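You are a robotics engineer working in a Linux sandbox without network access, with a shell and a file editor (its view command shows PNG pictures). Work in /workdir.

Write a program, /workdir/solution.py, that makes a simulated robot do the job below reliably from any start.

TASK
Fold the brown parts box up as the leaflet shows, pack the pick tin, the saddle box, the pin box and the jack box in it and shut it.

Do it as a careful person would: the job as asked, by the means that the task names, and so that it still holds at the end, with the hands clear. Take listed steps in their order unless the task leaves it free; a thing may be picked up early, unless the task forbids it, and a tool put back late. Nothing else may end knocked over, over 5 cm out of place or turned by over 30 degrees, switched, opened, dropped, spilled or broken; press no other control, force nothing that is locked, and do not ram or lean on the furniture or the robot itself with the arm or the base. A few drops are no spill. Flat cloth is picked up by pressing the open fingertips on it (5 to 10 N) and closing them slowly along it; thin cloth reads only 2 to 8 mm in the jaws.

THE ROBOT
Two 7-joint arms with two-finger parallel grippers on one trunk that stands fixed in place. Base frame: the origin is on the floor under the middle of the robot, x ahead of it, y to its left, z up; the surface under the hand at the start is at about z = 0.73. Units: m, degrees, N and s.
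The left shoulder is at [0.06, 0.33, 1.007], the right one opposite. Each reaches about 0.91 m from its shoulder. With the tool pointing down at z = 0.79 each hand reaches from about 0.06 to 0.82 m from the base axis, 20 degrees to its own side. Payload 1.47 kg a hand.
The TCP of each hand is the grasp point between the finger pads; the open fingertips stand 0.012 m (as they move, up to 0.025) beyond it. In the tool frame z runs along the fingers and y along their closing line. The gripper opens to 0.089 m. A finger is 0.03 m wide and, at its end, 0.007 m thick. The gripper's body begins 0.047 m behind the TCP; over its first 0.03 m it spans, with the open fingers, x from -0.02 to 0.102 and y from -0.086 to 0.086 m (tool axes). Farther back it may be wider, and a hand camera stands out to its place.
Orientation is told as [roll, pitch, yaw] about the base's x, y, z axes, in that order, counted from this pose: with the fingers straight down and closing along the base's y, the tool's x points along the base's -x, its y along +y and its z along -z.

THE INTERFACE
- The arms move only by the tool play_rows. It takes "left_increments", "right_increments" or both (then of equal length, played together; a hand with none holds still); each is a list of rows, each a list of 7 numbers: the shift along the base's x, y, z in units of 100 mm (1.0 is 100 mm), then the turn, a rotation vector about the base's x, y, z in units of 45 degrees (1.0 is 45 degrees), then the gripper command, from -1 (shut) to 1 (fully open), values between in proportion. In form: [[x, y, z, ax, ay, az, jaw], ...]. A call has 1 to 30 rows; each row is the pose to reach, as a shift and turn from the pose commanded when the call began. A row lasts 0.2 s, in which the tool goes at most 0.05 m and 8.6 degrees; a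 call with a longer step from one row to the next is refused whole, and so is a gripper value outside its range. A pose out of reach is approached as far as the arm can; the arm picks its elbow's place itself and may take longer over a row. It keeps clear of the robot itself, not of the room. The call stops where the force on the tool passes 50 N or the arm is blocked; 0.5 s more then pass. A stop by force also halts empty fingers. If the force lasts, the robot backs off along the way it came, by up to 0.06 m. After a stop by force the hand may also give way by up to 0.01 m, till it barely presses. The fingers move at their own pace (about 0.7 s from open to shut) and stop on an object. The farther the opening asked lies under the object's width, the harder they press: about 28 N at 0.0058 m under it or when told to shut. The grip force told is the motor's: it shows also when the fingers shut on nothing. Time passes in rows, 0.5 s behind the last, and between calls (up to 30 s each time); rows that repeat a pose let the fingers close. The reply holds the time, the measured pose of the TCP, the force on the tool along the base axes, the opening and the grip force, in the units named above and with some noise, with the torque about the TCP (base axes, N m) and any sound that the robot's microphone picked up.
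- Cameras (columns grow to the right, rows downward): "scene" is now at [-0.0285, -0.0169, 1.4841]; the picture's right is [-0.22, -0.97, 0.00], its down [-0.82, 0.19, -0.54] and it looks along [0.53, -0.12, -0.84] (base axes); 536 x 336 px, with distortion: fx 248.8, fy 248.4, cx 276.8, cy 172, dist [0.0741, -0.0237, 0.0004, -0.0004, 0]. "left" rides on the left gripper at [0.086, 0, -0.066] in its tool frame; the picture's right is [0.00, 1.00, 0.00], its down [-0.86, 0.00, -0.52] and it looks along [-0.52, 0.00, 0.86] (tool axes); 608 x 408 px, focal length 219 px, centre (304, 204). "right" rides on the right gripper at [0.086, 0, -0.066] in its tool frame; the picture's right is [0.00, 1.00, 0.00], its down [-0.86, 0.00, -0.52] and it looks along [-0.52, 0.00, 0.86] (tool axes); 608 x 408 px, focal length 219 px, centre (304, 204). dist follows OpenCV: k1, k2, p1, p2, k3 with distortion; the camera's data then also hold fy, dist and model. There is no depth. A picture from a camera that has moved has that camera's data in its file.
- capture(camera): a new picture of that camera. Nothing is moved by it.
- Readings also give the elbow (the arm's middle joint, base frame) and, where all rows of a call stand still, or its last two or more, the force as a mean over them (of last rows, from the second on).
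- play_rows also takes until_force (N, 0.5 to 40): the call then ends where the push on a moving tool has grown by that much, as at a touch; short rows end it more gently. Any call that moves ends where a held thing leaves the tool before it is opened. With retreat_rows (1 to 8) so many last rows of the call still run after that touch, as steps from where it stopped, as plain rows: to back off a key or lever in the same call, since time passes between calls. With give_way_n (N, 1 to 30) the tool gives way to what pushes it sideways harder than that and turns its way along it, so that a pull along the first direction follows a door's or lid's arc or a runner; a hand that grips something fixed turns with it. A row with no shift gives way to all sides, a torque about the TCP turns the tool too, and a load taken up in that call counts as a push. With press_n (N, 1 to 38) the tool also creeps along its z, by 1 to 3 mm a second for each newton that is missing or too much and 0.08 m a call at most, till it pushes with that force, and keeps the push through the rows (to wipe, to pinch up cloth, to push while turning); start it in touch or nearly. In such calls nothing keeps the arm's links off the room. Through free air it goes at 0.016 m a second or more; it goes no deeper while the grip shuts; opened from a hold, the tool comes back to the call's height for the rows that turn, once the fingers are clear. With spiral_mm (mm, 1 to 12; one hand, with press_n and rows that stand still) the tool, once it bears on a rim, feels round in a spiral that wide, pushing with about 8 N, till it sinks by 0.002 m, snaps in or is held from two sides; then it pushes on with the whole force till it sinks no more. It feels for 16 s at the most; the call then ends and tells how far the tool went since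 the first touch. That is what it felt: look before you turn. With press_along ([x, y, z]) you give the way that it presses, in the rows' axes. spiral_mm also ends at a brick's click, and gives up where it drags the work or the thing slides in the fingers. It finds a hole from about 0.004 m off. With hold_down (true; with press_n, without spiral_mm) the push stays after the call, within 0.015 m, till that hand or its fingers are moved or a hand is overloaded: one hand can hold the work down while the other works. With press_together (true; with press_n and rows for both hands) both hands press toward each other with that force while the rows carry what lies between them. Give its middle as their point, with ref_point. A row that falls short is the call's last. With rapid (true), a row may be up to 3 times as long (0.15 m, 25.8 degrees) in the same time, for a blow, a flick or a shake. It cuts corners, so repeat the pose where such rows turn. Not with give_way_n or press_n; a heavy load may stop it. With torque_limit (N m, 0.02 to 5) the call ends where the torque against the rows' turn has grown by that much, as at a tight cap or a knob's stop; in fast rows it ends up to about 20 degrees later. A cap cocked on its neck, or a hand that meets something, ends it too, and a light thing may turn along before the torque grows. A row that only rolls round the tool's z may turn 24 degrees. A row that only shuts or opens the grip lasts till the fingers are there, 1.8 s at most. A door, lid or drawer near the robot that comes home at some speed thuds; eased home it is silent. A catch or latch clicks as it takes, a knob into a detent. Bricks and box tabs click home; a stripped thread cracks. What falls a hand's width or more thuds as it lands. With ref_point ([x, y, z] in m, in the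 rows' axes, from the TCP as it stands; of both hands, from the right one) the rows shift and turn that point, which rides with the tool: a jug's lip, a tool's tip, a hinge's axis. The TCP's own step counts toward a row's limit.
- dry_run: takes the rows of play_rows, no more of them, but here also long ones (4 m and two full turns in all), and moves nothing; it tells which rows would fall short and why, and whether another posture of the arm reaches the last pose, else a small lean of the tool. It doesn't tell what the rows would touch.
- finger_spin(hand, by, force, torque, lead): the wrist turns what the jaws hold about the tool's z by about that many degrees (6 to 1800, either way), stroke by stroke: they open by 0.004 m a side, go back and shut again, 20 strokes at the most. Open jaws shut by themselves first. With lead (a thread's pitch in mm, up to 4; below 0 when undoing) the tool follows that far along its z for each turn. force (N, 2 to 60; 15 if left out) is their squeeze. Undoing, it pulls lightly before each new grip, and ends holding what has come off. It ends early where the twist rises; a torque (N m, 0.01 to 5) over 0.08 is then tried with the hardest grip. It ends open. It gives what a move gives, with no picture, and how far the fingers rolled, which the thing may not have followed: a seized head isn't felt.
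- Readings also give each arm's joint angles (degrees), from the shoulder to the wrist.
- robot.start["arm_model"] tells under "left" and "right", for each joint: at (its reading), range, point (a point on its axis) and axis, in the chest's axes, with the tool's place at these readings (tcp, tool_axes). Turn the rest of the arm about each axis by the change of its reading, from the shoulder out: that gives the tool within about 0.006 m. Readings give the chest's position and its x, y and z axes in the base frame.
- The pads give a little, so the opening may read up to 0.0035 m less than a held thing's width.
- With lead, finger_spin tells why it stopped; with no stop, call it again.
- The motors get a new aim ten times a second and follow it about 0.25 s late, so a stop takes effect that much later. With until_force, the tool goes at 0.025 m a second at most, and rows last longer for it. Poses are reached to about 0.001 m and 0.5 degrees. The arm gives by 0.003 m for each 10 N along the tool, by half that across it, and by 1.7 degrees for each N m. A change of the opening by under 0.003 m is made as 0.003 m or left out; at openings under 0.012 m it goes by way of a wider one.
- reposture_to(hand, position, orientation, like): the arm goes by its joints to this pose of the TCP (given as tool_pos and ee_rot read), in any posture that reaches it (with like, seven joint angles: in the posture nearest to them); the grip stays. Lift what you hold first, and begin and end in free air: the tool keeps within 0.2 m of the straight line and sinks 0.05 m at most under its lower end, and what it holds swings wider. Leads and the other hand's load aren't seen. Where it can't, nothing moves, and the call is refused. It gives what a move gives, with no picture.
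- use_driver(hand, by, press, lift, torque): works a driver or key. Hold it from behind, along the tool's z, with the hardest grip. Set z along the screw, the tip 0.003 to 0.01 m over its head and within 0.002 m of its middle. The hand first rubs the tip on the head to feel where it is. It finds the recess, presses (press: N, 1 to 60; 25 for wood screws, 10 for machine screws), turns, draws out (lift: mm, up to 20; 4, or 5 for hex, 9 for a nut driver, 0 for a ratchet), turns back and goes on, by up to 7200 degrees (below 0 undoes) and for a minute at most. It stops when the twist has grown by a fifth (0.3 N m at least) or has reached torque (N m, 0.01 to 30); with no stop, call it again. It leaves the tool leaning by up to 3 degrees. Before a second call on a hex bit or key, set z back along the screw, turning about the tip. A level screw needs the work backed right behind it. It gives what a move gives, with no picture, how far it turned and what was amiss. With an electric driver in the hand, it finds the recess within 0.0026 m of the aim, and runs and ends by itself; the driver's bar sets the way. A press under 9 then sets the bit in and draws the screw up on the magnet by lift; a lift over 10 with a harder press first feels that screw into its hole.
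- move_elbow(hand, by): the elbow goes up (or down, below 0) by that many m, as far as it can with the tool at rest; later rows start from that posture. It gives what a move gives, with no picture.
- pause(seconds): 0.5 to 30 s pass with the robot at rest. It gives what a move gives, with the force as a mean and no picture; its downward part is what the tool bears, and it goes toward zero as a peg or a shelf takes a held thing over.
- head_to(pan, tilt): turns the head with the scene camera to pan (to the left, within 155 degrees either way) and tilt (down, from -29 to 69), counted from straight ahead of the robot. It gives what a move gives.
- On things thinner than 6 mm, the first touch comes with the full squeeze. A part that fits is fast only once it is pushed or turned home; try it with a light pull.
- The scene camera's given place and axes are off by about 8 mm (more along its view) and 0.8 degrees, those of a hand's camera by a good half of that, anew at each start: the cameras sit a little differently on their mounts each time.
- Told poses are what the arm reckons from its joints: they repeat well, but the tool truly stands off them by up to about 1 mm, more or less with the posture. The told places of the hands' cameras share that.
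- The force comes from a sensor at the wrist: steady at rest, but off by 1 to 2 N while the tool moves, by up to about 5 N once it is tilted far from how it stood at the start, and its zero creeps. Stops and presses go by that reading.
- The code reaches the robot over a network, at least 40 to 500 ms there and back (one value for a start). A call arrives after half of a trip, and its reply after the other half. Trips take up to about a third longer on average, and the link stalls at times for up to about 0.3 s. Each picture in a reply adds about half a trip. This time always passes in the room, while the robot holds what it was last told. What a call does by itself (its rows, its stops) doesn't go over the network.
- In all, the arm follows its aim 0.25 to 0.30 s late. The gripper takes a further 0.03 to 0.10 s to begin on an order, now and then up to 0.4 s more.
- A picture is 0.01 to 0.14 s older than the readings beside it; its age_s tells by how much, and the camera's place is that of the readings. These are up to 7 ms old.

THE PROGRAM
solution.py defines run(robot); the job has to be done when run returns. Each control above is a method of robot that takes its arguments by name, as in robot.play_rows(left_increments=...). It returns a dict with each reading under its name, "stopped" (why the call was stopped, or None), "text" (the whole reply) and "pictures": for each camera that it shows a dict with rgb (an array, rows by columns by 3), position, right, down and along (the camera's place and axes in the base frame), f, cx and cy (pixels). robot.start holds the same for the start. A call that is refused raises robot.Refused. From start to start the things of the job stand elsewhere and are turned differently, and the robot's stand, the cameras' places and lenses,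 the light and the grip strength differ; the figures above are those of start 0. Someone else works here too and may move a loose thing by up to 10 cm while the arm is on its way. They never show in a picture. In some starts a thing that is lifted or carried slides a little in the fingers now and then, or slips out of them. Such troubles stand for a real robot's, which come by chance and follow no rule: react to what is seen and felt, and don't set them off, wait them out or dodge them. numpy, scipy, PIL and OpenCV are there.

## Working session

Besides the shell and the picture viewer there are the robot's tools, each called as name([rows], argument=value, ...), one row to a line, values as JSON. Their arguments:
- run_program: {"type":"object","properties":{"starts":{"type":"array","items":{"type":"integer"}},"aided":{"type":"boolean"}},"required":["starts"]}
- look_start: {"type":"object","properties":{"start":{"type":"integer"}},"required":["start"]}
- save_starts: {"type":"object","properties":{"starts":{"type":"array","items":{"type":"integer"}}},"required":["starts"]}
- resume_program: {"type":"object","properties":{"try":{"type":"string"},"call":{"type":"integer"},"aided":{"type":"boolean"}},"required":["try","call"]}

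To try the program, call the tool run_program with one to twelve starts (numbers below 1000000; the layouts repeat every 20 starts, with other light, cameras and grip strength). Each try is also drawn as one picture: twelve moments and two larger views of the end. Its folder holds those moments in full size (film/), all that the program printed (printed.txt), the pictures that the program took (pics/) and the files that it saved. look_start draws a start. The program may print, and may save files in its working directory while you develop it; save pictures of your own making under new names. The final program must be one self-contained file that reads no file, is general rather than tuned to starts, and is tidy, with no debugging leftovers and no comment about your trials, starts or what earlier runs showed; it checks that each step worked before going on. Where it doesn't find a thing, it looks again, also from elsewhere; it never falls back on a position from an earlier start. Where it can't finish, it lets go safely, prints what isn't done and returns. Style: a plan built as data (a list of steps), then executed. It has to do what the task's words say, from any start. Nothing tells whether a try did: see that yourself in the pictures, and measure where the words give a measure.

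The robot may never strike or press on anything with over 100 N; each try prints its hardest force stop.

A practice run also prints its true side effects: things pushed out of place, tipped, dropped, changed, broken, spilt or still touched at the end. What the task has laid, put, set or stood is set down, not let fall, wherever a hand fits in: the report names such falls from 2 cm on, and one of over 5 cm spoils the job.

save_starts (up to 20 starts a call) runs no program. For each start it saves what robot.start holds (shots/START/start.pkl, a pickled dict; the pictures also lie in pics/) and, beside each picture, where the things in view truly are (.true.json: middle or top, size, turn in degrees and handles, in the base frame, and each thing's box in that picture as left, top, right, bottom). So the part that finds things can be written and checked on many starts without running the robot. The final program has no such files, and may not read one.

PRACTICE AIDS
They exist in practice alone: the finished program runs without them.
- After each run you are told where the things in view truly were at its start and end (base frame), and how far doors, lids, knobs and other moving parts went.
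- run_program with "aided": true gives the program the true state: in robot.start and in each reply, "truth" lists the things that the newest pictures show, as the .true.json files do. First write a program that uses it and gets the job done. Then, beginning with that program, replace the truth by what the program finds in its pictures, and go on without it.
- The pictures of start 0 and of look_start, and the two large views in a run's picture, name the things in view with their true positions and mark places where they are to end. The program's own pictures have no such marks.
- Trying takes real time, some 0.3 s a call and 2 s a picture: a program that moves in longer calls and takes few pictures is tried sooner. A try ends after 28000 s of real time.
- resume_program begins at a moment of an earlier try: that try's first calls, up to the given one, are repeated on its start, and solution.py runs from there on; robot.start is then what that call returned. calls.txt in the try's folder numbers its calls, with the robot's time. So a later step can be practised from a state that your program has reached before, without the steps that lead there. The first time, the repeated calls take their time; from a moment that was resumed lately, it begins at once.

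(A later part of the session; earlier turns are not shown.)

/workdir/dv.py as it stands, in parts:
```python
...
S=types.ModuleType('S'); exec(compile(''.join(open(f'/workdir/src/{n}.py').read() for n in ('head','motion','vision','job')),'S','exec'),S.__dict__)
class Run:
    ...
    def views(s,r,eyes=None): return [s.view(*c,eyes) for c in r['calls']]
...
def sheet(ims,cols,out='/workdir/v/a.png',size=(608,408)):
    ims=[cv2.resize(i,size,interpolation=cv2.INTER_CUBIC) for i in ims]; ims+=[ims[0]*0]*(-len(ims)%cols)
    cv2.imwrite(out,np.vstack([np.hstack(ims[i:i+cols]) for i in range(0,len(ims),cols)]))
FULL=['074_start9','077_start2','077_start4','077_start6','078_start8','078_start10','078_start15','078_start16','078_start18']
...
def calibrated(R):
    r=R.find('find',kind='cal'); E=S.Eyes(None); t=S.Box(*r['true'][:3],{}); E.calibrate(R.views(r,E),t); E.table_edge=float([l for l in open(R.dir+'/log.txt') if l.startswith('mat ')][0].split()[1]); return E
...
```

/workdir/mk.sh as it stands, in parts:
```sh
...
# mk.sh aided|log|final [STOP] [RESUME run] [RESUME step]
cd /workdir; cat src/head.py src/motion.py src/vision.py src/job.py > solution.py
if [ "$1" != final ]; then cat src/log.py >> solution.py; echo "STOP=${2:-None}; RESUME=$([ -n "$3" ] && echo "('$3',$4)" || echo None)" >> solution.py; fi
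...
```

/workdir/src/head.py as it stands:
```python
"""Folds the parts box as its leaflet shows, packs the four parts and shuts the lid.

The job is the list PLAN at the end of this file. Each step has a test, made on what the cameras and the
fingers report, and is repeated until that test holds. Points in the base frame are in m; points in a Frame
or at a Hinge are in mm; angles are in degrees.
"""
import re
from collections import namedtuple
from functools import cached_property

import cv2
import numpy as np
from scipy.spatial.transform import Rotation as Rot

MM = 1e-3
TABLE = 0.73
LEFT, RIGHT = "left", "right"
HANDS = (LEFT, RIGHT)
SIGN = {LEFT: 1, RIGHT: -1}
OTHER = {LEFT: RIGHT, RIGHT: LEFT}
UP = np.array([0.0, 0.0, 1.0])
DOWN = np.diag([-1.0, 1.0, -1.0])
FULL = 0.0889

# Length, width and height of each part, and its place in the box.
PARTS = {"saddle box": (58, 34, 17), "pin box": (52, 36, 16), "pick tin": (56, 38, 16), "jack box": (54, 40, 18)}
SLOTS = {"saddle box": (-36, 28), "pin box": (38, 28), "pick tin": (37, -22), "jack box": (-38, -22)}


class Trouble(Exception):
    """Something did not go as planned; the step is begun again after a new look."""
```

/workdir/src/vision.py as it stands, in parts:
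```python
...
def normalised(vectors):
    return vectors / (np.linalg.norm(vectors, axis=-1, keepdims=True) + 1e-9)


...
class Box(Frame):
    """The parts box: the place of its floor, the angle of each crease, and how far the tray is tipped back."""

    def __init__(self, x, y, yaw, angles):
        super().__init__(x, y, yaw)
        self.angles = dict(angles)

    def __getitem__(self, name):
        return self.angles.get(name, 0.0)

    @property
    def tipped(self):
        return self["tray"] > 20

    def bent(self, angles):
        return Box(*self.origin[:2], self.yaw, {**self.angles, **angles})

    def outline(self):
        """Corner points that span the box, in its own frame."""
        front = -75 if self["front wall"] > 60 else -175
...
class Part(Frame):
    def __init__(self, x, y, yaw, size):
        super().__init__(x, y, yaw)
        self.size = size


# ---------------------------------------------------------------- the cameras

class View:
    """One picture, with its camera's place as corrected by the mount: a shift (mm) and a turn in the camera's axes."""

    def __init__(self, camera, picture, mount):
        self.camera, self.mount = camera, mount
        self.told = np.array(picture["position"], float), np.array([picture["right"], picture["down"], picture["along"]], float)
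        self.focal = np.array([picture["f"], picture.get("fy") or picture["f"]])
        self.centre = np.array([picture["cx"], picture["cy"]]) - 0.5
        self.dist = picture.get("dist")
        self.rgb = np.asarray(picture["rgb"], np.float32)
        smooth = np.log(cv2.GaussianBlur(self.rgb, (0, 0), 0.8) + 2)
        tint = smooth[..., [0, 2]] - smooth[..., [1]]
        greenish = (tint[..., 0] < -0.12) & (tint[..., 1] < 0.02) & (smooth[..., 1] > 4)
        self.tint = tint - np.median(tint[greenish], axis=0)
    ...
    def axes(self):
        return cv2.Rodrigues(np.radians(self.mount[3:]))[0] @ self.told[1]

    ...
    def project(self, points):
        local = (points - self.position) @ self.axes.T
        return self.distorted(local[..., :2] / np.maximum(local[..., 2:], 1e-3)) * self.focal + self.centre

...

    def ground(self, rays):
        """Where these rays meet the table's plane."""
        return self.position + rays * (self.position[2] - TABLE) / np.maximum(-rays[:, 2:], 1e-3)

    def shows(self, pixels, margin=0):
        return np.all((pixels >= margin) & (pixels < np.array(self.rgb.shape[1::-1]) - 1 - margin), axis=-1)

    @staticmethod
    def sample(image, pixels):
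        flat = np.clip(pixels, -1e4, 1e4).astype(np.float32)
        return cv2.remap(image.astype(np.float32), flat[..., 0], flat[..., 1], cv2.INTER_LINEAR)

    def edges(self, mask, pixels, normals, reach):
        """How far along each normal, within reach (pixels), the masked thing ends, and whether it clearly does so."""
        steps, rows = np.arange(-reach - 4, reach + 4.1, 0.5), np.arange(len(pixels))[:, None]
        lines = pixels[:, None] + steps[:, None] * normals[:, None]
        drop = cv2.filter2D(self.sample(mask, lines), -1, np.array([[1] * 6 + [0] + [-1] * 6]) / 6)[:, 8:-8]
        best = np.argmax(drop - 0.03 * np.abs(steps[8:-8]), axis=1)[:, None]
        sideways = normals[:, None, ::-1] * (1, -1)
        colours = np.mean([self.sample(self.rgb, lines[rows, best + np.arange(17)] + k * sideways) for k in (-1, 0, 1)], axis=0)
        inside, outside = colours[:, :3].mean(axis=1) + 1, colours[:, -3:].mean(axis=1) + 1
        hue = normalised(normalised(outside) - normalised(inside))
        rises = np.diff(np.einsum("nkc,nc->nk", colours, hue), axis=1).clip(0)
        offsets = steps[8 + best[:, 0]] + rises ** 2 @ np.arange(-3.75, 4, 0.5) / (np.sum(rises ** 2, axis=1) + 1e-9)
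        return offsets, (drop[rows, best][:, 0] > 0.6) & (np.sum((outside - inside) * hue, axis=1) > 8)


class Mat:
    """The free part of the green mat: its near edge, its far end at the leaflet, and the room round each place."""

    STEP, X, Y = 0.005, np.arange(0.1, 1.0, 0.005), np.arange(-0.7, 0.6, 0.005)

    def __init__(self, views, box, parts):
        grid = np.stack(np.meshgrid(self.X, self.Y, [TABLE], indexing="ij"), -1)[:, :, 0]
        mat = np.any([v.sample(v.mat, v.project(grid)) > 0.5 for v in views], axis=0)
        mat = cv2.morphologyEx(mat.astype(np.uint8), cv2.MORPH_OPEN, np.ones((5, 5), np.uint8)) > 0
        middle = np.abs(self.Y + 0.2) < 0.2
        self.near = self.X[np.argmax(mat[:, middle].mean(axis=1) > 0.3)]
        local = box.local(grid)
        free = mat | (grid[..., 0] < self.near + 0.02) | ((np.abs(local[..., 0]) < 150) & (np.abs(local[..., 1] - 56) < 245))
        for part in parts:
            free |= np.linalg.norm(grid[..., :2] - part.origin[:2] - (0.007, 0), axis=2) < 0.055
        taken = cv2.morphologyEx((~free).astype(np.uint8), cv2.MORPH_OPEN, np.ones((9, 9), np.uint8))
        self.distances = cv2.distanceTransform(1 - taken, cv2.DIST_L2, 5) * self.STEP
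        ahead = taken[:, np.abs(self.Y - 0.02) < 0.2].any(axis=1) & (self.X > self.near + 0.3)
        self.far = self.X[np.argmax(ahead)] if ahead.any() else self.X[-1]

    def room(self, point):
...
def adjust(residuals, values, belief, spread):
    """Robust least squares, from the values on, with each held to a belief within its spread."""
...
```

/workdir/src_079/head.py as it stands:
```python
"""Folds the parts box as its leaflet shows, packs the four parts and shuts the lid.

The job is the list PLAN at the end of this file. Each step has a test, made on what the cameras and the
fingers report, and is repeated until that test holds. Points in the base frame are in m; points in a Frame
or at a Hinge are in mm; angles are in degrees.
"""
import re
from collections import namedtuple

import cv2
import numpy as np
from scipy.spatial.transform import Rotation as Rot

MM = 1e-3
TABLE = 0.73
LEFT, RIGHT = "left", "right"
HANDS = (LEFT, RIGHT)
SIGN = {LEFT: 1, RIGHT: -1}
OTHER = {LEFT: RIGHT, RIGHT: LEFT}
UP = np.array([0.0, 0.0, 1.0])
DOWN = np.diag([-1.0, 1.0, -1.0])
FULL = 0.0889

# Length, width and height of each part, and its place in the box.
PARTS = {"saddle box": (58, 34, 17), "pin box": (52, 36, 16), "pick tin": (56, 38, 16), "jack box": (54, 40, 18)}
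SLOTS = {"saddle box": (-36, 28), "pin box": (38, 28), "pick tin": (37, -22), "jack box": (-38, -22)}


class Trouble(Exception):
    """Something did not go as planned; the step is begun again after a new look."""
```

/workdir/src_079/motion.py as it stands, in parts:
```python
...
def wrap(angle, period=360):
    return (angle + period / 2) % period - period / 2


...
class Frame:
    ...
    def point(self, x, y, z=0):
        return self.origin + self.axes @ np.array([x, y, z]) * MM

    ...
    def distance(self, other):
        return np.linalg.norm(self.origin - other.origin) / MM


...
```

View /workdir/v/a.png

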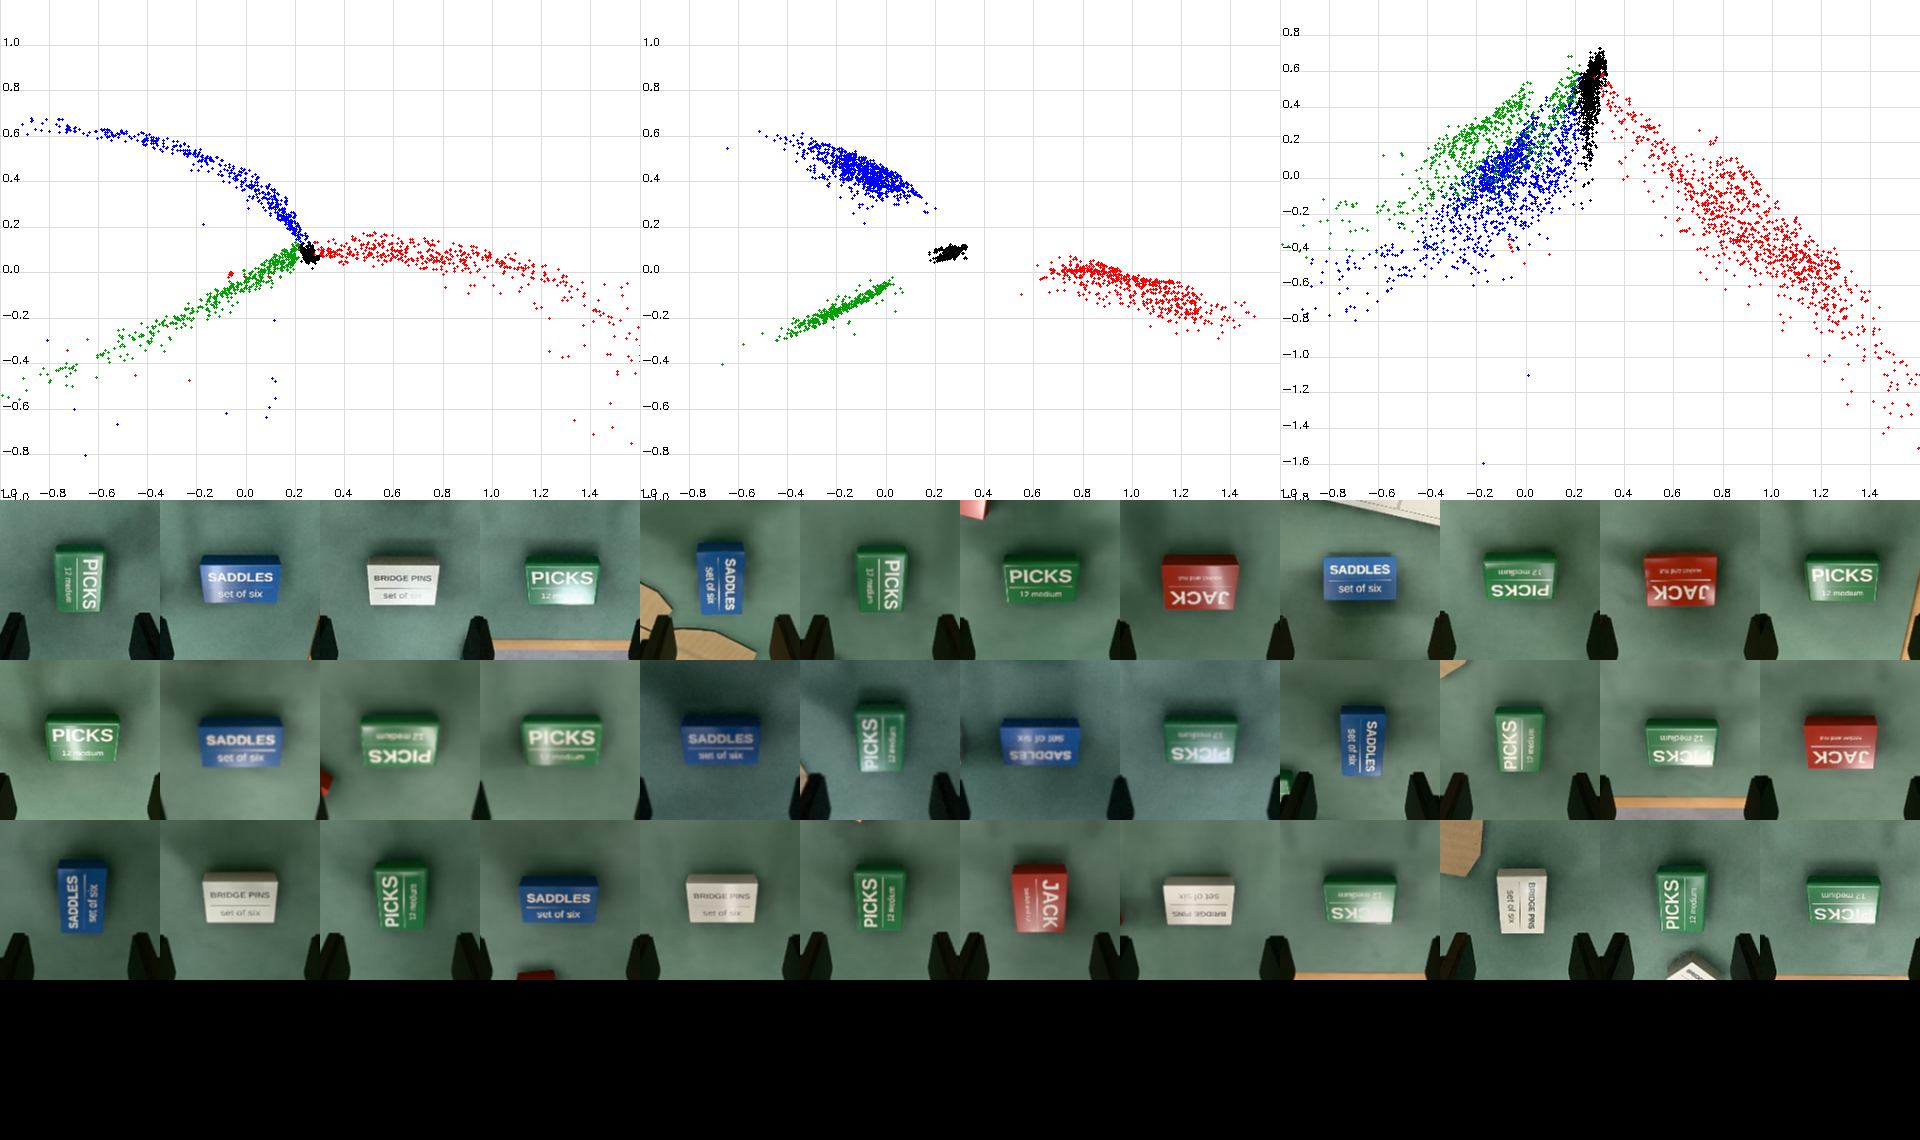

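```bash
cd /workdir && python3 - <<'E'
s=open('src/vision.py').read()
s=s.replace('''        self.size = size

''','''        self.size = size

    def placed(self, points):
        return self.origin + points @ self.axes.T * MM

    def contour(self, view):
        """The points that outline the part in a view: their places on the part, pixels and outward directions."""
        corners = np.array(list(product((-0.5, 0.5), (-0.5, 0.5), (0, 1)))) * self.size
        pixels = view.project(self.placed(corners))
        hull = cv2.convexHull(pixels.astype(np.float32), returnPoints=False)[:, 0]
        rim, normals = [], []
        for a, b in zip(hull, np.roll(hull, -1)):
            parts = np.linspace(0.17, 0.83, int(np.linalg.norm(corners[b] - corners[a]) // 7))
            rim += [corners[a] + part * (corners[b] - corners[a]) for part in parts]
            normals += [normalised((pixels[b] - pixels[a])[::-1] * (1, -1))] * len(parts)
        return np.array(rim), view.project(self.placed(np.array(rim))), np.array(normals)

''')
s=s.replace('''    @property
    def position(self):''','''    def coloured(self, name):
        """The pixels that have this part's colour."""
        red, blue, light = self.tint[..., 0], self.tint[..., 1], self.light
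        return {"jack box": (red + 0.45 * blue > 0.48) & (light > -2),
                "saddle box": (blue - 0.3 * red > 0.24) & (red < 0.15) & (light > -1.5),
                "pick tin": (red < -0.12 + 0.35 * np.minimum(light, 0)) & (blue < 0) & (light > -1.5),
                "pin box": (np.hypot(red - 0.27, blue - 0.06) < 0.12) & (light > -0.6)}[name]

    @property
    def position(self):''')
s+='''
    @staticmethod
    def fit_part(views, masks, part):
        """Draws a part's outline onto the masks' edges; returns the share of it that then lies on one, and the part."""
        def unpack(values):
            return Part(*values[:2] * MM, values[2], part.size)

        def residuals(values):
            shape = unpack(values)
            return np.concatenate([np.sum((view.project(shape.placed(rim)) - pixels) * normals, axis=1)
                                   for view, rim, pixels, normals in matches])

        values = belief = np.r_[part.origin[:2] / MM, part.yaw]
        for reach in (14, 9, 6, 3):
            matches, count = [], 0
            for view, mask in zip(views, masks):
                rim, pixels, normals = unpack(values).contour(view)
                scale = view.focal[0] * MM / ((part.origin - view.position) @ view.axes[2])
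                offsets, clear = view.edges(mask, pixels, normals, max(2, round(reach * scale)))
                matches.append((view, rim[clear], (pixels + offsets[:, None] * normals)[clear], normals[clear]))
                count += len(rim)
            values = adjust(residuals, values, belief, np.array([15.0, 15.0, 30.0]))
        return np.sum(1 / (1 + (residuals(values) / 1.2) ** 4)) / count, unpack(values)

    def find_part(self, views, name):
        """A part by its colour and its outline, or None."""
        size, step = PARTS[name], 0.003
        grid = np.stack(np.meshgrid(np.arange(0.15, 0.9, step), np.arange(-0.66, 0.48, step), [TABLE + 0.014], indexing="ij"), -1)[:, :, 0]
        radius = np.hypot(*np.mgrid[-18:19, -18:19]) * step / MM
        middle, round_it = radius < 20, (radius > 44) & (radius < 54)
        kernel = middle / middle.sum() - 2.0 * round_it / round_it.sum()
        spots = [cv2.filter2D(v.sample(v.coloured(name), v.project(grid)), -1, kernel).clip(0) for v in views]
        total, found = sum(spots), []
        for _ in range(3):
            at = np.unravel_index(total.argmax(), total.shape)
            seeing = [v for v, spot in zip(views, spots) if spot[at] > 0.22]
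            if not seeing:
                break
            masks = [v.coloured(name) | (v.coloured("pin box") & (v.light > 0.1)) for v in seeing]
            masks = [cv2.morphologyEx(mask.astype(np.uint8), cv2.MORPH_CLOSE, np.ones((5, 5), np.uint8)) for mask in masks]
            share, part = max((self.fit_part(seeing, masks, Part(*grid[at][:2], yaw, size)) for yaw in range(0, 180, 30)), key=lambda f: f[0])
            found.append((share * total[at], share, part, len(seeing)))
            total = total * (np.linalg.norm(grid - grid[at], axis=2) > 0.05)
        self.found = found
        found = [f for f in found if f[1] > 0.45]
        return max(found, key=lambda f: f[0])[2] if found else None

    @staticmethod
    def moved(before, now, box):
        """Whether card has given way to mat, or mat to card, round the box between two pictures from one place."""
        changed = cv2.morphologyEx(((before.card & now.mat) | (before.mat & now.card)).astype(np.uint8), cv2.MORPH_OPEN, np.ones((2, 2), np.uint8))
        scale = now.focal[0] * MM / ((box.origin - now.position) @ now.axes[2])
        return changed.sum() / scale ** 2
'''
open('src/vision.py','w').write(s)
h=open('src/head.py').read().replace('from functools import cached_property\n','from functools import cached_property\nfrom itertools import product\n'); open('src/head.py','w').write(h)
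E
cat > t11.py <<'E'
from dv import *
import multiprocessing as mp
def one(n):
    R=Run(n); E=calibrated(R); out=[n]; err={1:[],3:[]}; mv=[]; last=None; T=[]; second=[]
    for k,r in enumerate(R.rec):
        if r['kind']=='moved':
            vs=R.views(r,E); mv.append((round(E.moved(*vs,S.Box(*r['box']))),vs[0].camera[0],r['step'][:14],r['moved']))
        if r['kind']!='part': continue
        if r['calls']!=last: vs=R.views(r,E); last=r['calls']
        t=next((x[r['name']] for x in r['truth'] if r['name'] in x),None); t0=time.time(); p=E.find_part(vs,r['name']); T.append(time.time()-t0)
        info=' '.join(f'[{a:.2f} {b:.2f} {c.origin[:2]*1e3} {d}]' for a,b,c,d in E.found)
        if t is None or p is None:
            if t or p is None: out.append(f"{k} {r['step']} {r['name']} {len(vs)} truth {t and t['centre']} {info}")
            continue
        e=np.r_[(p.origin[:2]-t['centre'][:2])*1e3,S.wrap(p.yaw-t['yaw'],180)]; err[len(vs)].append(np.r_[e,max(E.found,key=lambda f:f[0])[1]*100])
        second+=[f[1] for f in E.found if f[2].distance(p)>30]
        if np.linalg.norm(e[:2])>(3 if len(vs)==1 else 6) or abs(e[2])>(3 if len(vs)==1 else 8): out.append(f"{k} {r['step']} {r['name']} {len(vs)} {e} {info}")
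    for c in err: a=np.array(err[c]); out.append(f'{c} views: n={len(a)} mean {a.mean(0)} sd {a.std(0)} minshare {a[:,3].min():.0f}')
    out.append(f'time {np.mean(T):.2f} second {np.round(sorted(second)[-3:],2).tolist()} moved {sorted(mv)[-3:]}')
    return '\n   '.join(out)
if __name__=='__main__':
    with mp.Pool(2) as P:
        for o in P.imap(one,sys.argv[1:] or FULL): print(o,flush=True)
E
export OMP_NUM_THREADS=1 OPENBLAS_NUM_THREADS=1; time python3 t11.py
```

```text
074_start9
   97 pack the pick tin pick tin 3 truth [0.485, -0.051, 0.741] [0.53 0.40 [483.6 -51.9] 2] [0.10 0.20 [501.3 102.5] 1] [0.02 0.07 [430.4 118.2] 1]
   1 views: n=9 mean [-0.2 -1.2 -0.4 82.6] sd [ 0.3  0.4  0.4 17.9] minshare 48
   3 views: n=41 mean [-1.2 -1.2 -0.3 80.8] sd [ 1.3  1.5  1.3 14.5] minshare 48
   time 0.20 second [0.65, 0.66, 0.69] moved [(0, 's', 'crease the sid', np.False_), (0, 's', 'shut the lid', np.False_), (35, 'l', 'pack the jack ', np.False_)]
077_start2
   84 pack the pin box pin box 3 truth [0.489, -0.001, 0.741] [0.98 0.45 [487.7   0.8] 3] [0.18 0.14 [155.8  88.2] 2] [0.14 0.12 [131.6 -69.1] 2]
   88 pack the pick tin pick tin 1 [3.1 0.8 0.6] [0.47 0.63 [ 453.1 -385.2] 1]
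   91 pack the pick tin pick tin 3 truth [0.488, -0.05, 0.741] [0.57 0.39 [489.4 -49.4] 3] [0.02 0.07 [469.  122.8] 1]
   94 pack the jack box pin box 3 [-220.9   67.1  -89.1] [0.91 0.41 [488.2   0.7] 3] [0.18 0.14 [155.8  86.9] 2] [0.73 0.64 [268.1  66.1] 2]
   98 pack the jack box jack box 3 truth [0.413, -0.051, 0.742] [0.82 0.42 [414.2 -47.3] 2]
   1 views: n=8 mean [ 1.1  0.2  0.5 79.6] sd [ 0.8  0.5  0.5 13. ] minshare 61
   3 views: n=36 mean [-3.8  2.  -2.4 81.9] sd [36.7 11.  14.7 14.3] minshare 41
   time 0.23 second [0.54, 0.63, 0.63] moved [(25, 'l', 'pack the pick ', np.False_), (40, 's', 'shut the lid', np.False_), (82, 'r', 'fold the left ', np.False_)]
077_start4
   23 set the pick tin aside pick tin 1 [1.4 2.7 1.5] [0.36 0.50 [673.4 -28.3] 1]
   71 pack the saddle box saddle box 1 [-1.1  7.9 -0.5] [0.42 0.53 [ 414.9 -339.1] 1]
   81 pack the pin box pin box 3 [ 145.7 -542.2   89.9] [0.92 0.44 [516.6  -0.7] 3] [0.26 0.36 [268.7 252. ] 2] [0.40 0.65 [ 664.7 -545.2] 1]
   83 pack the pick tin saddle box 3 [8.3 3.7 2.2] [1.09 0.62 [453.3   1.7] 2] [0.16 0.25 [ 657.4 -454.5] 1] [0.36 0.59 [ 807.4 -485.1] 1]
   88 pack the pick tin saddle box 3 [ 6.3  4.  -1.6] [1.01 0.60 [451.3   2. ] 2] [0.34 0.56 [ 805.1 -485.2] 1] [0.20 0.35 [ 673.6 -454.4] 1]
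   89 pack the pick tin pin box 3 truth [0.519, -0.003, 0.741] [0.92 0.44 [516.5  -0.8] 3] [0.26 0.36 [267.5 242.4] 2] [0.23 0.36 [191.1 489.9] 1]
   94 pack the pick tin pick tin 3 truth [0.519, -0.052, 0.741] [0.46 0.36 [516.5 -49.9] 3]
   97 pack the jack box pin box 3 truth [0.519, -0.003, 0.741] [0.73 0.35 [516.2  -1.6] 3] [0.27 0.36 [268.6 252.6] 2] [0.22 0.36 [204.4 475. ] 1]
   101 pack the jack box jack box 3 truth [0.444, -0.053, 0.742] [0.62 0.43 [444.5 -48.3] 2]
   1 views: n=9 mean [ 0.2  1.   0.5 66.9] sd [ 1.5  2.9  0.6 18.3] minshare 48
   3 views: n=38 mean [  3.2 -13.6   2.6  74.8] sd [23.5 86.9 14.5 16.4] minshare 44
   time 0.17 second [0.59, 0.59, 0.62] moved [(100, 'l', 'pack the pick ', np.False_), (135, 'l', 'pack the pin b', np.False_), (217, 'l', 'pack the jack ', np.False_)]
077_start6
   4 find the blank pick tin 3 truth [0.64, -0.226, 0.738] [0.64 0.38 [ 615.8 -222.2] 2]
   9 set the saddle box aside pick tin 3 [-2.  -0.3  8.5] [0.97 0.54 [ 638.  -226.3] 2]
   80 pack the saddle box saddle box 3 [-4.1  5.  -3. ] [1.17 0.62 [408.9   3. ] 2] [0.43 0.46 [ 535.8 -665.3] 1] [0.25 0.50 [ 648.8 -569. ] 1]
   87 pack the pin box pin box 3 truth [0.488, -0.003, 0.741] [1.04 0.43 [484.2   1.2] 3] [0.36 0.31 [129.3  97.6] 2] [0.34 0.32 [167.9 487.8] 2]
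   89 pack the pick tin saddle box 3 [-4.2  4.6 -3.8] [1.14 0.60 [408.8   2.6] 2] [0.43 0.47 [ 538.  -666.5] 1] [0.24 0.49 [ 645.4 -566.2] 1]
   94 pack the pick tin pick tin 3 truth [0.486, -0.052, 0.741] [0.44 0.37 [486.  -49.5] 2] [0.06 0.19 [435.7  92. ] 1]
   96 pack the jack box saddle box 3 [-4.3  5.1 -2.6] [1.10 0.57 [408.7   3.1] 2] [0.44 0.47 [ 535.9 -665.2] 1] [0.24 0.49 [ 646.4 -566.8] 1]
   97 pack the jack box pin box 3 truth [0.488, -0.003, 0.741] [0.92 0.39 [484.4   2.3] 3] [0.32 0.27 [129.5 109. ] 2] [0.35 0.33 [168.1 487.8] 2]
   101 pack the jack box jack box 3 [  2.5   1.  -86.1] [0.97 0.50 [414.5 -52. ] 2] [0.16 0.42 [410.8 -58.9] 1]
   1 views: n=9 mean [-0.9  0.1 -0.  81. ] sd [ 0.4  0.6  0.5 16.5] minshare 53
   3 views: n=38 mean [-2.4 -0.1 -1.8 78.2] sd [ 1.2  1.5 14.1 17.4] minshare 50
   time 0.19 second [0.49, 0.5, 0.5] moved [(54, 'l', 'fold the right', np.False_), (58, 'l', 'pack the saddl', np.False_), (92, 'l', 'make sure of t', np.False_)]
078_start8
   23 set the pick tin aside pick tin 1 truth [0.482, -0.04, 0.738] [0.26 0.40 [500.5 -30.5] 1]
   29 set the jack box aside jack box 1 [11.4  2.6 -1.5] [0.48 0.60 [ 285.4 -180.4] 1]
   90 pack the pick tin pick tin 3 truth [0.486, -0.051, 0.741] [0.45 0.37 [486.8 -50.8] 3] [0.10 0.13 [450.3 150. ] 1]
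   97 pack the jack box jack box 3 [0.1 6.9 8.2] [1.04 0.52 [412.1 -45.1] 2]
   1 views: n=9 mean [ 1.7  0.4 -0.  73.4] sd [ 3.4  0.9  0.9 14.8] minshare 48
   3 views: n=37 mean [ 0.1  1.3 -0.5 79.2] sd [ 1.2  1.6  2.  14.3] minshare 50
   time 0.22 second [0.55, 0.57, 0.57] moved [(113, 'l', 'pack the jack ', np.False_), (139, 'l', 'pack the pin b', np.False_), (706, 'l', 'pack the saddl', np.False_)]
078_start10
   2 find the blank saddle box 3 [ -1.7  -2.3 -10.1] [0.37 0.30 [586.  477.7] 2] [0.89 0.89 [ 692.3 -204.3] 1] [0.27 0.54 [ 805.4 -574.1] 1]
   25 set the pick tin aside pick tin 3 [-5.3 -3.2 -1. ] [1.45 0.66 [ 415.7 -438.2] 3]
   94 pack the pick tin pick tin 1 [-3.1 -1.6  0.5] [0.27 0.54 [ 417.9 -436.6] 1]
   97 pack the pick tin pick tin 3 truth [0.523, -0.051, 0.741] [0.44 0.37 [520.7 -53.3] 3] [0.02 0.06 [476.9 122.2] 1] [0.07 0.28 [535.9  86.4] 1]
   100 pack the jack box pin box 3 truth [0.523, -0.002, 0.741] [0.99 0.45 [520.7  -2.4] 3] [0.22 0.38 [ 903.8 -488.3] 1] [0.16 0.29 [197.8 477.7] 1]
   104 pack the jack box jack box 3 [ 3.2  1.  82.4] [0.90 0.48 [451.2 -53. ] 2]
   1 views: n=9 mean [-1.5 -1.3 -0.1 83.7] sd [ 0.7  0.5  0.5 15.2] minshare 54
   3 views: n=36 mean [-2.5 -1.5  1.1 76.9] sd [ 1.7  1.7 13.9 15.3] minshare 46
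   time 0.21 second [0.51, 0.51, 0.54] moved [(45, 'l', 'raise the firs', np.False_), (69, 'l', 'raise the firs', np.False_), (71, 'l', 'raise the firs', np.False_)]
078_start15
   23 set the pick tin aside pick tin 1 [4.1 3.3 1.4] [0.40 0.62 [465.1 -42.7] 1]
   25 set the pick tin aside pick tin 3 [ 6.1 -1.1 -0.4] [1.41 0.61 [ 355.1 -436.1] 3]
   31 set the jack box aside jack box 3 [ 7.3 -4.1 -1.1] [1.59 0.87 [ 357.3 -529.1] 2]
   1 views: n=4 mean [ 2.7  2.1  0.5 79.5] sd [ 0.9  0.8  0.5 16.2] minshare 62
   3 views: n=21 mean [ 3.8  0.3  0.7 80.8] sd [ 1.8  1.4  1.2 11.3] minshare 58
   time 0.19 second [0.65, 0.65, 0.66] moved [(0, 's', 'crease the sid', np.False_), (0, 's', 'raise the fron', np.False_), (90, 'r', 'turn the front', np.False_)]
078_start16
   94 pack the pick tin pick tin 3 truth [0.486, -0.052, 0.741] [0.28 0.27 [484.4 -65.8] 3] [0.01 0.05 [450.2 106.3] 1]
   101 pack the jack box jack box 3 [ 1.3  6.2 11.6] [0.91 0.47 [411.3 -44.8] 2]
   1 views: n=9 mean [ 0.8  0.7  0.5 86.5] sd [ 0.4  0.6  0.4 18.5] minshare 49
   3 views: n=41 mean [ 1.3  1.5  0.5 83. ] sd [ 1.7  1.2  1.9 13.9] minshare 47
   time 0.19 second [0.48, 0.51, 0.53] moved [(17, 'l', 'pack the jack ', np.False_), (27, 'r', 'raise the firs', np.False_), (53, 'r', 'turn the front', np.False_)]
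078_start18
   83 pack the pick tin pick tin 1 [-1.  -2.9  0.6] [0.29 0.51 [ 349.  -437.9] 1]
   86 pack the pick tin pick tin 3 truth [0.488, -0.052, 0.741] [0.38 0.36 [486.8 -52.7] 2] [0.02 0.03 [466.  123.6] 1]
   95 pack the jack box pick tin 3 truth [0.488, -0.052, 0.741] [0.43 0.40 [486.6 -52.1] 2] [0.02 0.03 [452.7 132.2] 1]
   99 pack the jack box jack box 3 [-0.2 -0.7 79.9] [0.95 0.49 [412.8 -52.7] 2] [0.18 0.22 [286.4 489.6] 2]
   1 views: n=9 mean [ 0.1 -1.8 -0.1 85.4] sd [ 0.8  0.7  0.4 17.9] minshare 51
   3 views: n=40 mean [-1.4 -1.3  2.1 81.1] sd [ 0.7  1.4 12.5 13.8] minshare 49
   time 0.25 second [0.56, 0.59, 0.61] moved [(15, 'l', 'fold the back ', np.False_), (41, 'l', 'fold the right', np.False_), (183, 'l', 'pack the saddl', np.False_)]
real	0m59.162s
user	1m38.164s
sys	0m1.012s
```

```bash
cd /workdir && python3 - <<'E'
s=open('src/vision.py').read()
a=s.index('    @staticmethod\n    def fit_part('); b=s.index('    @staticmethod\n    def moved(')
s=s[:a]+'''    @staticmethod
    def fit_part(views, name, place):
        """The pose near a place at which the part's outline has the most contrast; returns that contrast (0 to 1) too."""
        part, masks = Part(*place[:2], 0, PARTS[name]), [cv2.GaussianBlur(v.coloured(name).astype(np.float32), (0, 0), 0.8) for v in views]
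        for shifts, turns in ((np.arange(-20, 21, 2.0), np.arange(0, 180, 6)), (np.arange(-2.5, 2.6, 0.5), np.arange(-5, 6))):
            shifts, found = np.array(list(product(shifts, shifts, [0]))) * MM, []
            for turn in turns:
                trial, total = Part(*part.origin[:2], part.yaw + turn, part.size), 0
                for view, mask in zip(views, masks):
                    points, normals = trial.contour(view)
                    pixels = view.project(points + shifts[:, None])
                    inner, outer = (view.sample(view.rgb, pixels + k * normals) for k in (-1, 1))
                    contrast = np.linalg.norm(inner - outer, axis=2) / (np.linalg.norm(inner + outer, axis=2) + 40)
                    total += np.mean(contrast / (contrast + 0.06) * (1 - view.sample(mask, pixels + 3 * normals)), axis=1) / len(views)
                found.append((total.max(), Part(*(trial.origin + shifts[total.argmax()])[:2], trial.yaw, part.size)))
            share, part = max(found, key=lambda f: f[0])
        return share, part

    def find_part(self, views, name):
        """A part by its colour, with mat or card round it, and by its outline; None if it is not in sight."""
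        step = 0.003
        grid = np.stack(np.meshgrid(np.arange(0.15, 0.9, step), np.arange(-0.66, 0.48, step), [TABLE + 0.014], indexing="ij"), -1)[:, :, 0]
        radius = np.hypot(*np.mgrid[-18:19, -18:19]) * step / MM
        middle, ring = (zone / zone.sum() for zone in (radius < 20, (radius > 44) & (radius < 54)))
        spots = []
        for view in views:
            pixels = view.project(grid)
            spot = cv2.filter2D(view.sample(view.coloured(name), pixels), -1, middle - 2 * ring)
            spots.append(spot.clip(0) * (cv2.filter2D(view.sample(view.mat | view.card, pixels), -1, ring) > 0.35))
        total, found = sum(spots), []
        for _ in range(2):
            at = np.unravel_index(total.argmax(), total.shape)
            seeing = [view for view, spot in zip(views, spots) if spot[at] > 0.2]
            if seeing:
                share, part = self.fit_part(seeing, name, grid[at])
                found.append((share * total[at], share, part, len(seeing)))
            total = total * (np.linalg.norm(grid - grid[at], axis=2) > 0.06)
        self.found = found
        found = [f for f in found if f[1] > 0.3]
        return max(found, key=lambda f: f[0])[2] if found else None

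'''+s[b:]
s=s.replace('''"""The points that outline the part in a view: their places on the part, pixels and outward directions."""''','''"""The points that outline the part in a view, and the outward direction in the picture at each."""''')
s=s.replace("        return np.array(rim), view.project(self.placed(np.array(rim))), np.array(normals)","        return self.placed(np.array(rim)), np.array(normals)")
open('src/vision.py','w').write(s)
E
export OMP_NUM_THREADS=1 OPENBLAS_NUM_THREADS=1; time python3 t11.py | sed 's/moved.*//'
```

```text
074_start9
   97 pack the pick tin pick tin 3 [-1. 11.  5.] [0.88 0.66 [484. -40.] 2] [0.18 0.50 [508.   94.5] 1]
   1 views: n=9 mean [ 0.1 -0.8 -0.4 74.2] sd [0.7 0.9 0.5 9.2] minshare 59
   3 views: n=42 mean [-0.9 -0.6 -0.5 70.5] sd [1.5 2.3 2.3 7.6] minshare 52
   time 0.25 second [0.7099999785423279, 0.7200000286102295, 0.7200000286102295] 
077_start2
   88 pack the pick tin pick tin 1 [ 3.5 -1.5  1. ] [0.39 0.52 [ 453.5 -387.5] 1]
   98 pack the jack box jack box 3 [-1.  11.5  4. ] [1.20 0.62 [412.  -39.5] 2]
   1 views: n=8 mean [ 1.3  0.2  0.1 69.7] sd [ 0.9  0.9  0.6 10.3] minshare 52
   3 views: n=39 mean [ 2.3  0.7  0.2 72.5] sd [1.3 2.  1.3 7.6] minshare 47
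   time 0.29 second [0.6800000071525574, 0.6800000071525574, 0.6800000071525574] 
077_start4
   23 set the pick tin aside pick tin 1 [2. 5. 0.] [0.38 0.53 [674. -26.] 1]
   85 pack the pick tin pick tin 1 [ 0.5 -5.  -1. ] [0.34 0.56 [ 415.5 -440. ] 1]
   91 pack the pick tin pick tin 1 [ 0. -5. -1.] [0.28 0.59 [ 432. -386.] 1]
   94 pack the pick tin pick tin 3 [ 1.5 13.  -5. ] [0.83 0.65 [520.5 -39. ] 3]
   101 pack the jack box jack box 3 [-2.5 13.5 -1. ] [0.90 0.62 [441.5 -39.5] 2]
   1 views: n=9 mean [ 0.4 -0.6 -0.2 70.2] sd [ 1.2  3.1  0.6 10.9] minshare 53
   3 views: n=42 mean [-0.7  1.6  0.7 69.9] sd [1.  3.2 2.3 7. ] minshare 54
   time 0.24 second [0.5699999928474426, 0.5799999833106995, 0.5799999833106995] 
077_start6
   4 find the blank pick tin 3 [-14.   -3.5 -62. ] [1.01 0.61 [ 626.  -229.5] 2]
   94 pack the pick tin pick tin 3 [-1.  11.5  1. ] [0.81 0.68 [485.  -40.5] 2] [0.14 0.59 [415.5  82.5] 1]
   101 pack the jack box jack box 3 [-4.  11.5 -3. ] [1.16 0.59 [408.  -41.5] 2]
   1 views: n=9 mean [-1.1  0.2  0.  66.8] sd [ 0.5  0.7  0.5 11.3] minshare 48
   3 views: n=42 mean [-2.5  0.6 -1.2 70. ] sd [1.9 2.9 9.6 5.5] minshare 57
   time 0.26 second [0.7200000286102295, 0.7200000286102295, 0.7200000286102295] 
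078_start8
   23 set the pick tin aside pick tin 1 [3.5 1.5 0. ] [0.33 0.51 [485.5 -38.5] 1]
   29 set the jack box aside jack box 1 [11.  2.  1.] [0.56 0.70 [ 285. -181.] 1]
   87 pack the pick tin pick tin 1 [ 3.  -0.5 -1. ] [0.31 0.58 [ 353.  -434.5] 1]
   97 pack the jack box jack box 3 [-2. 13.  4.] [1.21 0.61 [410. -39.] 2]
   1 views: n=10 mean [ 2.1  0.2  0.  68.4] sd [3.2 1.1 0.6 8.7] minshare 51
   3 views: n=38 mean [ 0.2  1.7  0.2 71.6] sd [0.9 2.3 1.7 7.6] minshare 54
   time 0.26 second [0.6899999976158142, 0.6899999976158142, 0.7099999785423279] 
078_start10
   2 find the blank saddle box 3 [-5.5 -3.  -3. ] [0.79 0.80 [ 688.5 -205. ] 1] [0.27 0.53 [ 804.  -574.5] 1]
   4 find the blank pick tin 3 [-6.5 -0.5  0. ] [0.77 0.47 [ 624.5 -115.5] 3]
   104 pack the jack box jack box 3 [-5.5 14.   4. ] [1.07 0.57 [442.5 -40. ] 2]
   1 views: n=9 mean [-1.1 -0.7  0.2 72. ] sd [0.6 1.1 0.9 9.6] minshare 54
   3 views: n=38 mean [-2.5 -0.9  0.2 68.9] sd [1.5 3.  2.1 8.4] minshare 47
   time 0.25 second [0.6499999761581421, 0.6700000166893005, 0.7099999785423279] 
078_start15
   13 set the saddle box aside saddle box 3 [6.5 0.5 0. ] [1.98 0.72 [ 356.5 -344.5] 3] [0.56 0.62 [ 568.5 -399.5] 1]
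   19 set the pin box aside pin box 3 [ 6.  -0.5  0. ] [2.01 0.68 [ 445.  -344.5] 3] [0.47 0.71 [ 569.5 -424.5] 1]
   21 set the pick tin aside saddle box 3 [ 6.  0. -1.] [1.98 0.73 [ 356. -345.] 3] [0.55 0.62 [ 561.  -407.5] 1]
   23 set the pick tin aside pick tin 1 [4.5 4.  1. ] [0.33 0.52 [465.5 -42. ] 1]
   25 set the pick tin aside pick tin 3 [ 6.5 -0.5 -5. ] [1.42 0.61 [ 355.5 -435.5] 3]
   27 set the jack box aside saddle box 3 [ 6.  0. -1.] [1.91 0.73 [ 356. -345.] 3] [0.56 0.62 [ 567.  -401.5] 1]
   28 set the jack box aside pin box 3 [ 6.  -0.5  1. ] [2.01 0.68 [ 445.  -344.5] 3] [0.50 0.71 [ 570.5 -426. ] 1]
   31 set the jack box aside jack box 3 [ 8.  -2.5 -5. ] [1.42 0.77 [ 358.  -527.5] 2]
   1 views: n=4 mean [ 2.5  2.1  0.2 70.4] sd [ 1.2  1.1  0.4 11.5] minshare 52
   3 views: n=21 mean [ 3.8  0.2 -0.1 67.6] sd [2.1 1.2 2.  6.6] minshare 51
   time 0.26 second [0.7099999785423279, 0.7099999785423279, 0.7099999785423279] 
078_start16
   29 set the pick tin aside pick tin 1 [2. 3. 0.] [0.37 0.52 [ 422. -185.] 1]
   87 pack the pin box pin box 3 [ 5.5  3.  -2. ] [1.24 0.54 [492.5   2. ] 3] [0.30 0.43 [170.5 -16.5] 1]
   91 pack the pick tin pick tin 1 [3.5 2.5 1. ] [0.27 0.57 [ 353.5 -431.5] 1]
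   101 pack the jack box jack box 3 [-1.5 12.   3. ] [1.14 0.59 [408.5 -39. ] 2]
   1 views: n=9 mean [ 1.4  1.3  0.1 72.2] sd [ 0.8  0.9  0.7 10.6] minshare 52
   3 views: n=42 mean [ 1.9  1.5  0.3 70.3] sd [1.5 1.8 1.3 7.7] minshare 54
   time 0.26 second [0.6499999761581421, 0.6899999976158142, 0.699999988079071] 
078_start18
   83 pack the pick tin pick tin 1 [ 3. -2.  0.] [0.34 0.60 [ 353. -437.] 1]
   1 views: n=9 mean [ 0.5 -1.6  0.  74.6] sd [ 1.2  0.5  0.5 10. ] minshare 55
   3 views: n=42 mean [-1.  -1.2  0.3 69.4] sd [0.6 1.5 1.6 6.5] minshare 58
   time 0.32 second [0.6700000166893005, 0.7200000286102295, 0.7300000190734863] 
real	1m9.350s
user	2m6.847s
sys	0m0.510s
```

```bash
cd /workdir && cat > t12.py <<'E'
from dv import *
ims=[]
for n,k in (('077_start4',23),('077_start4',85),('077_start4',91),('078_start8',29),('078_start15',23),('078_start16',91),('077_start6',4),('078_start10',4)):
    R=Run(n); E=calibrated(R); r=R.rec[k]; vs=R.views(r,E); p=E.find_part(vs,r['name']); t=next(x[r['name']] for x in r['truth'] if r['name'] in x); t=S.Part(*t['centre'][:2],t['yaw'],p.size); v=vs[-1]
    c=np.round(v.project(t.point(0,0,8))); W=110 if len(vs)==1 else 60; z=460/W
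    im=cv2.resize(cv2.getRectSubPix(v.rgb[...,::-1].astype(np.uint8),(W,W),tuple(map(float,c))),(460,460),interpolation=cv2.INTER_CUBIC)
    m=cv2.resize(cv2.getRectSubPix(v.coloured(r['name']).astype(np.uint8)*255,(W,W),tuple(map(float,c))),(110,110)); im[:110,:110]=m[...,None]
    for q,col in ((p,(255,0,255)),(t,(0,255,255))):
        for a in v.project(q.contour(v)[0]): cv2.circle(im,tuple(np.int32((a-c)*z+229.5)),2,col,-1)
    ims.append(im)
sheet(ims,4,size=(460,460))
E
python3 t12.py
```

```text
(no output)
```

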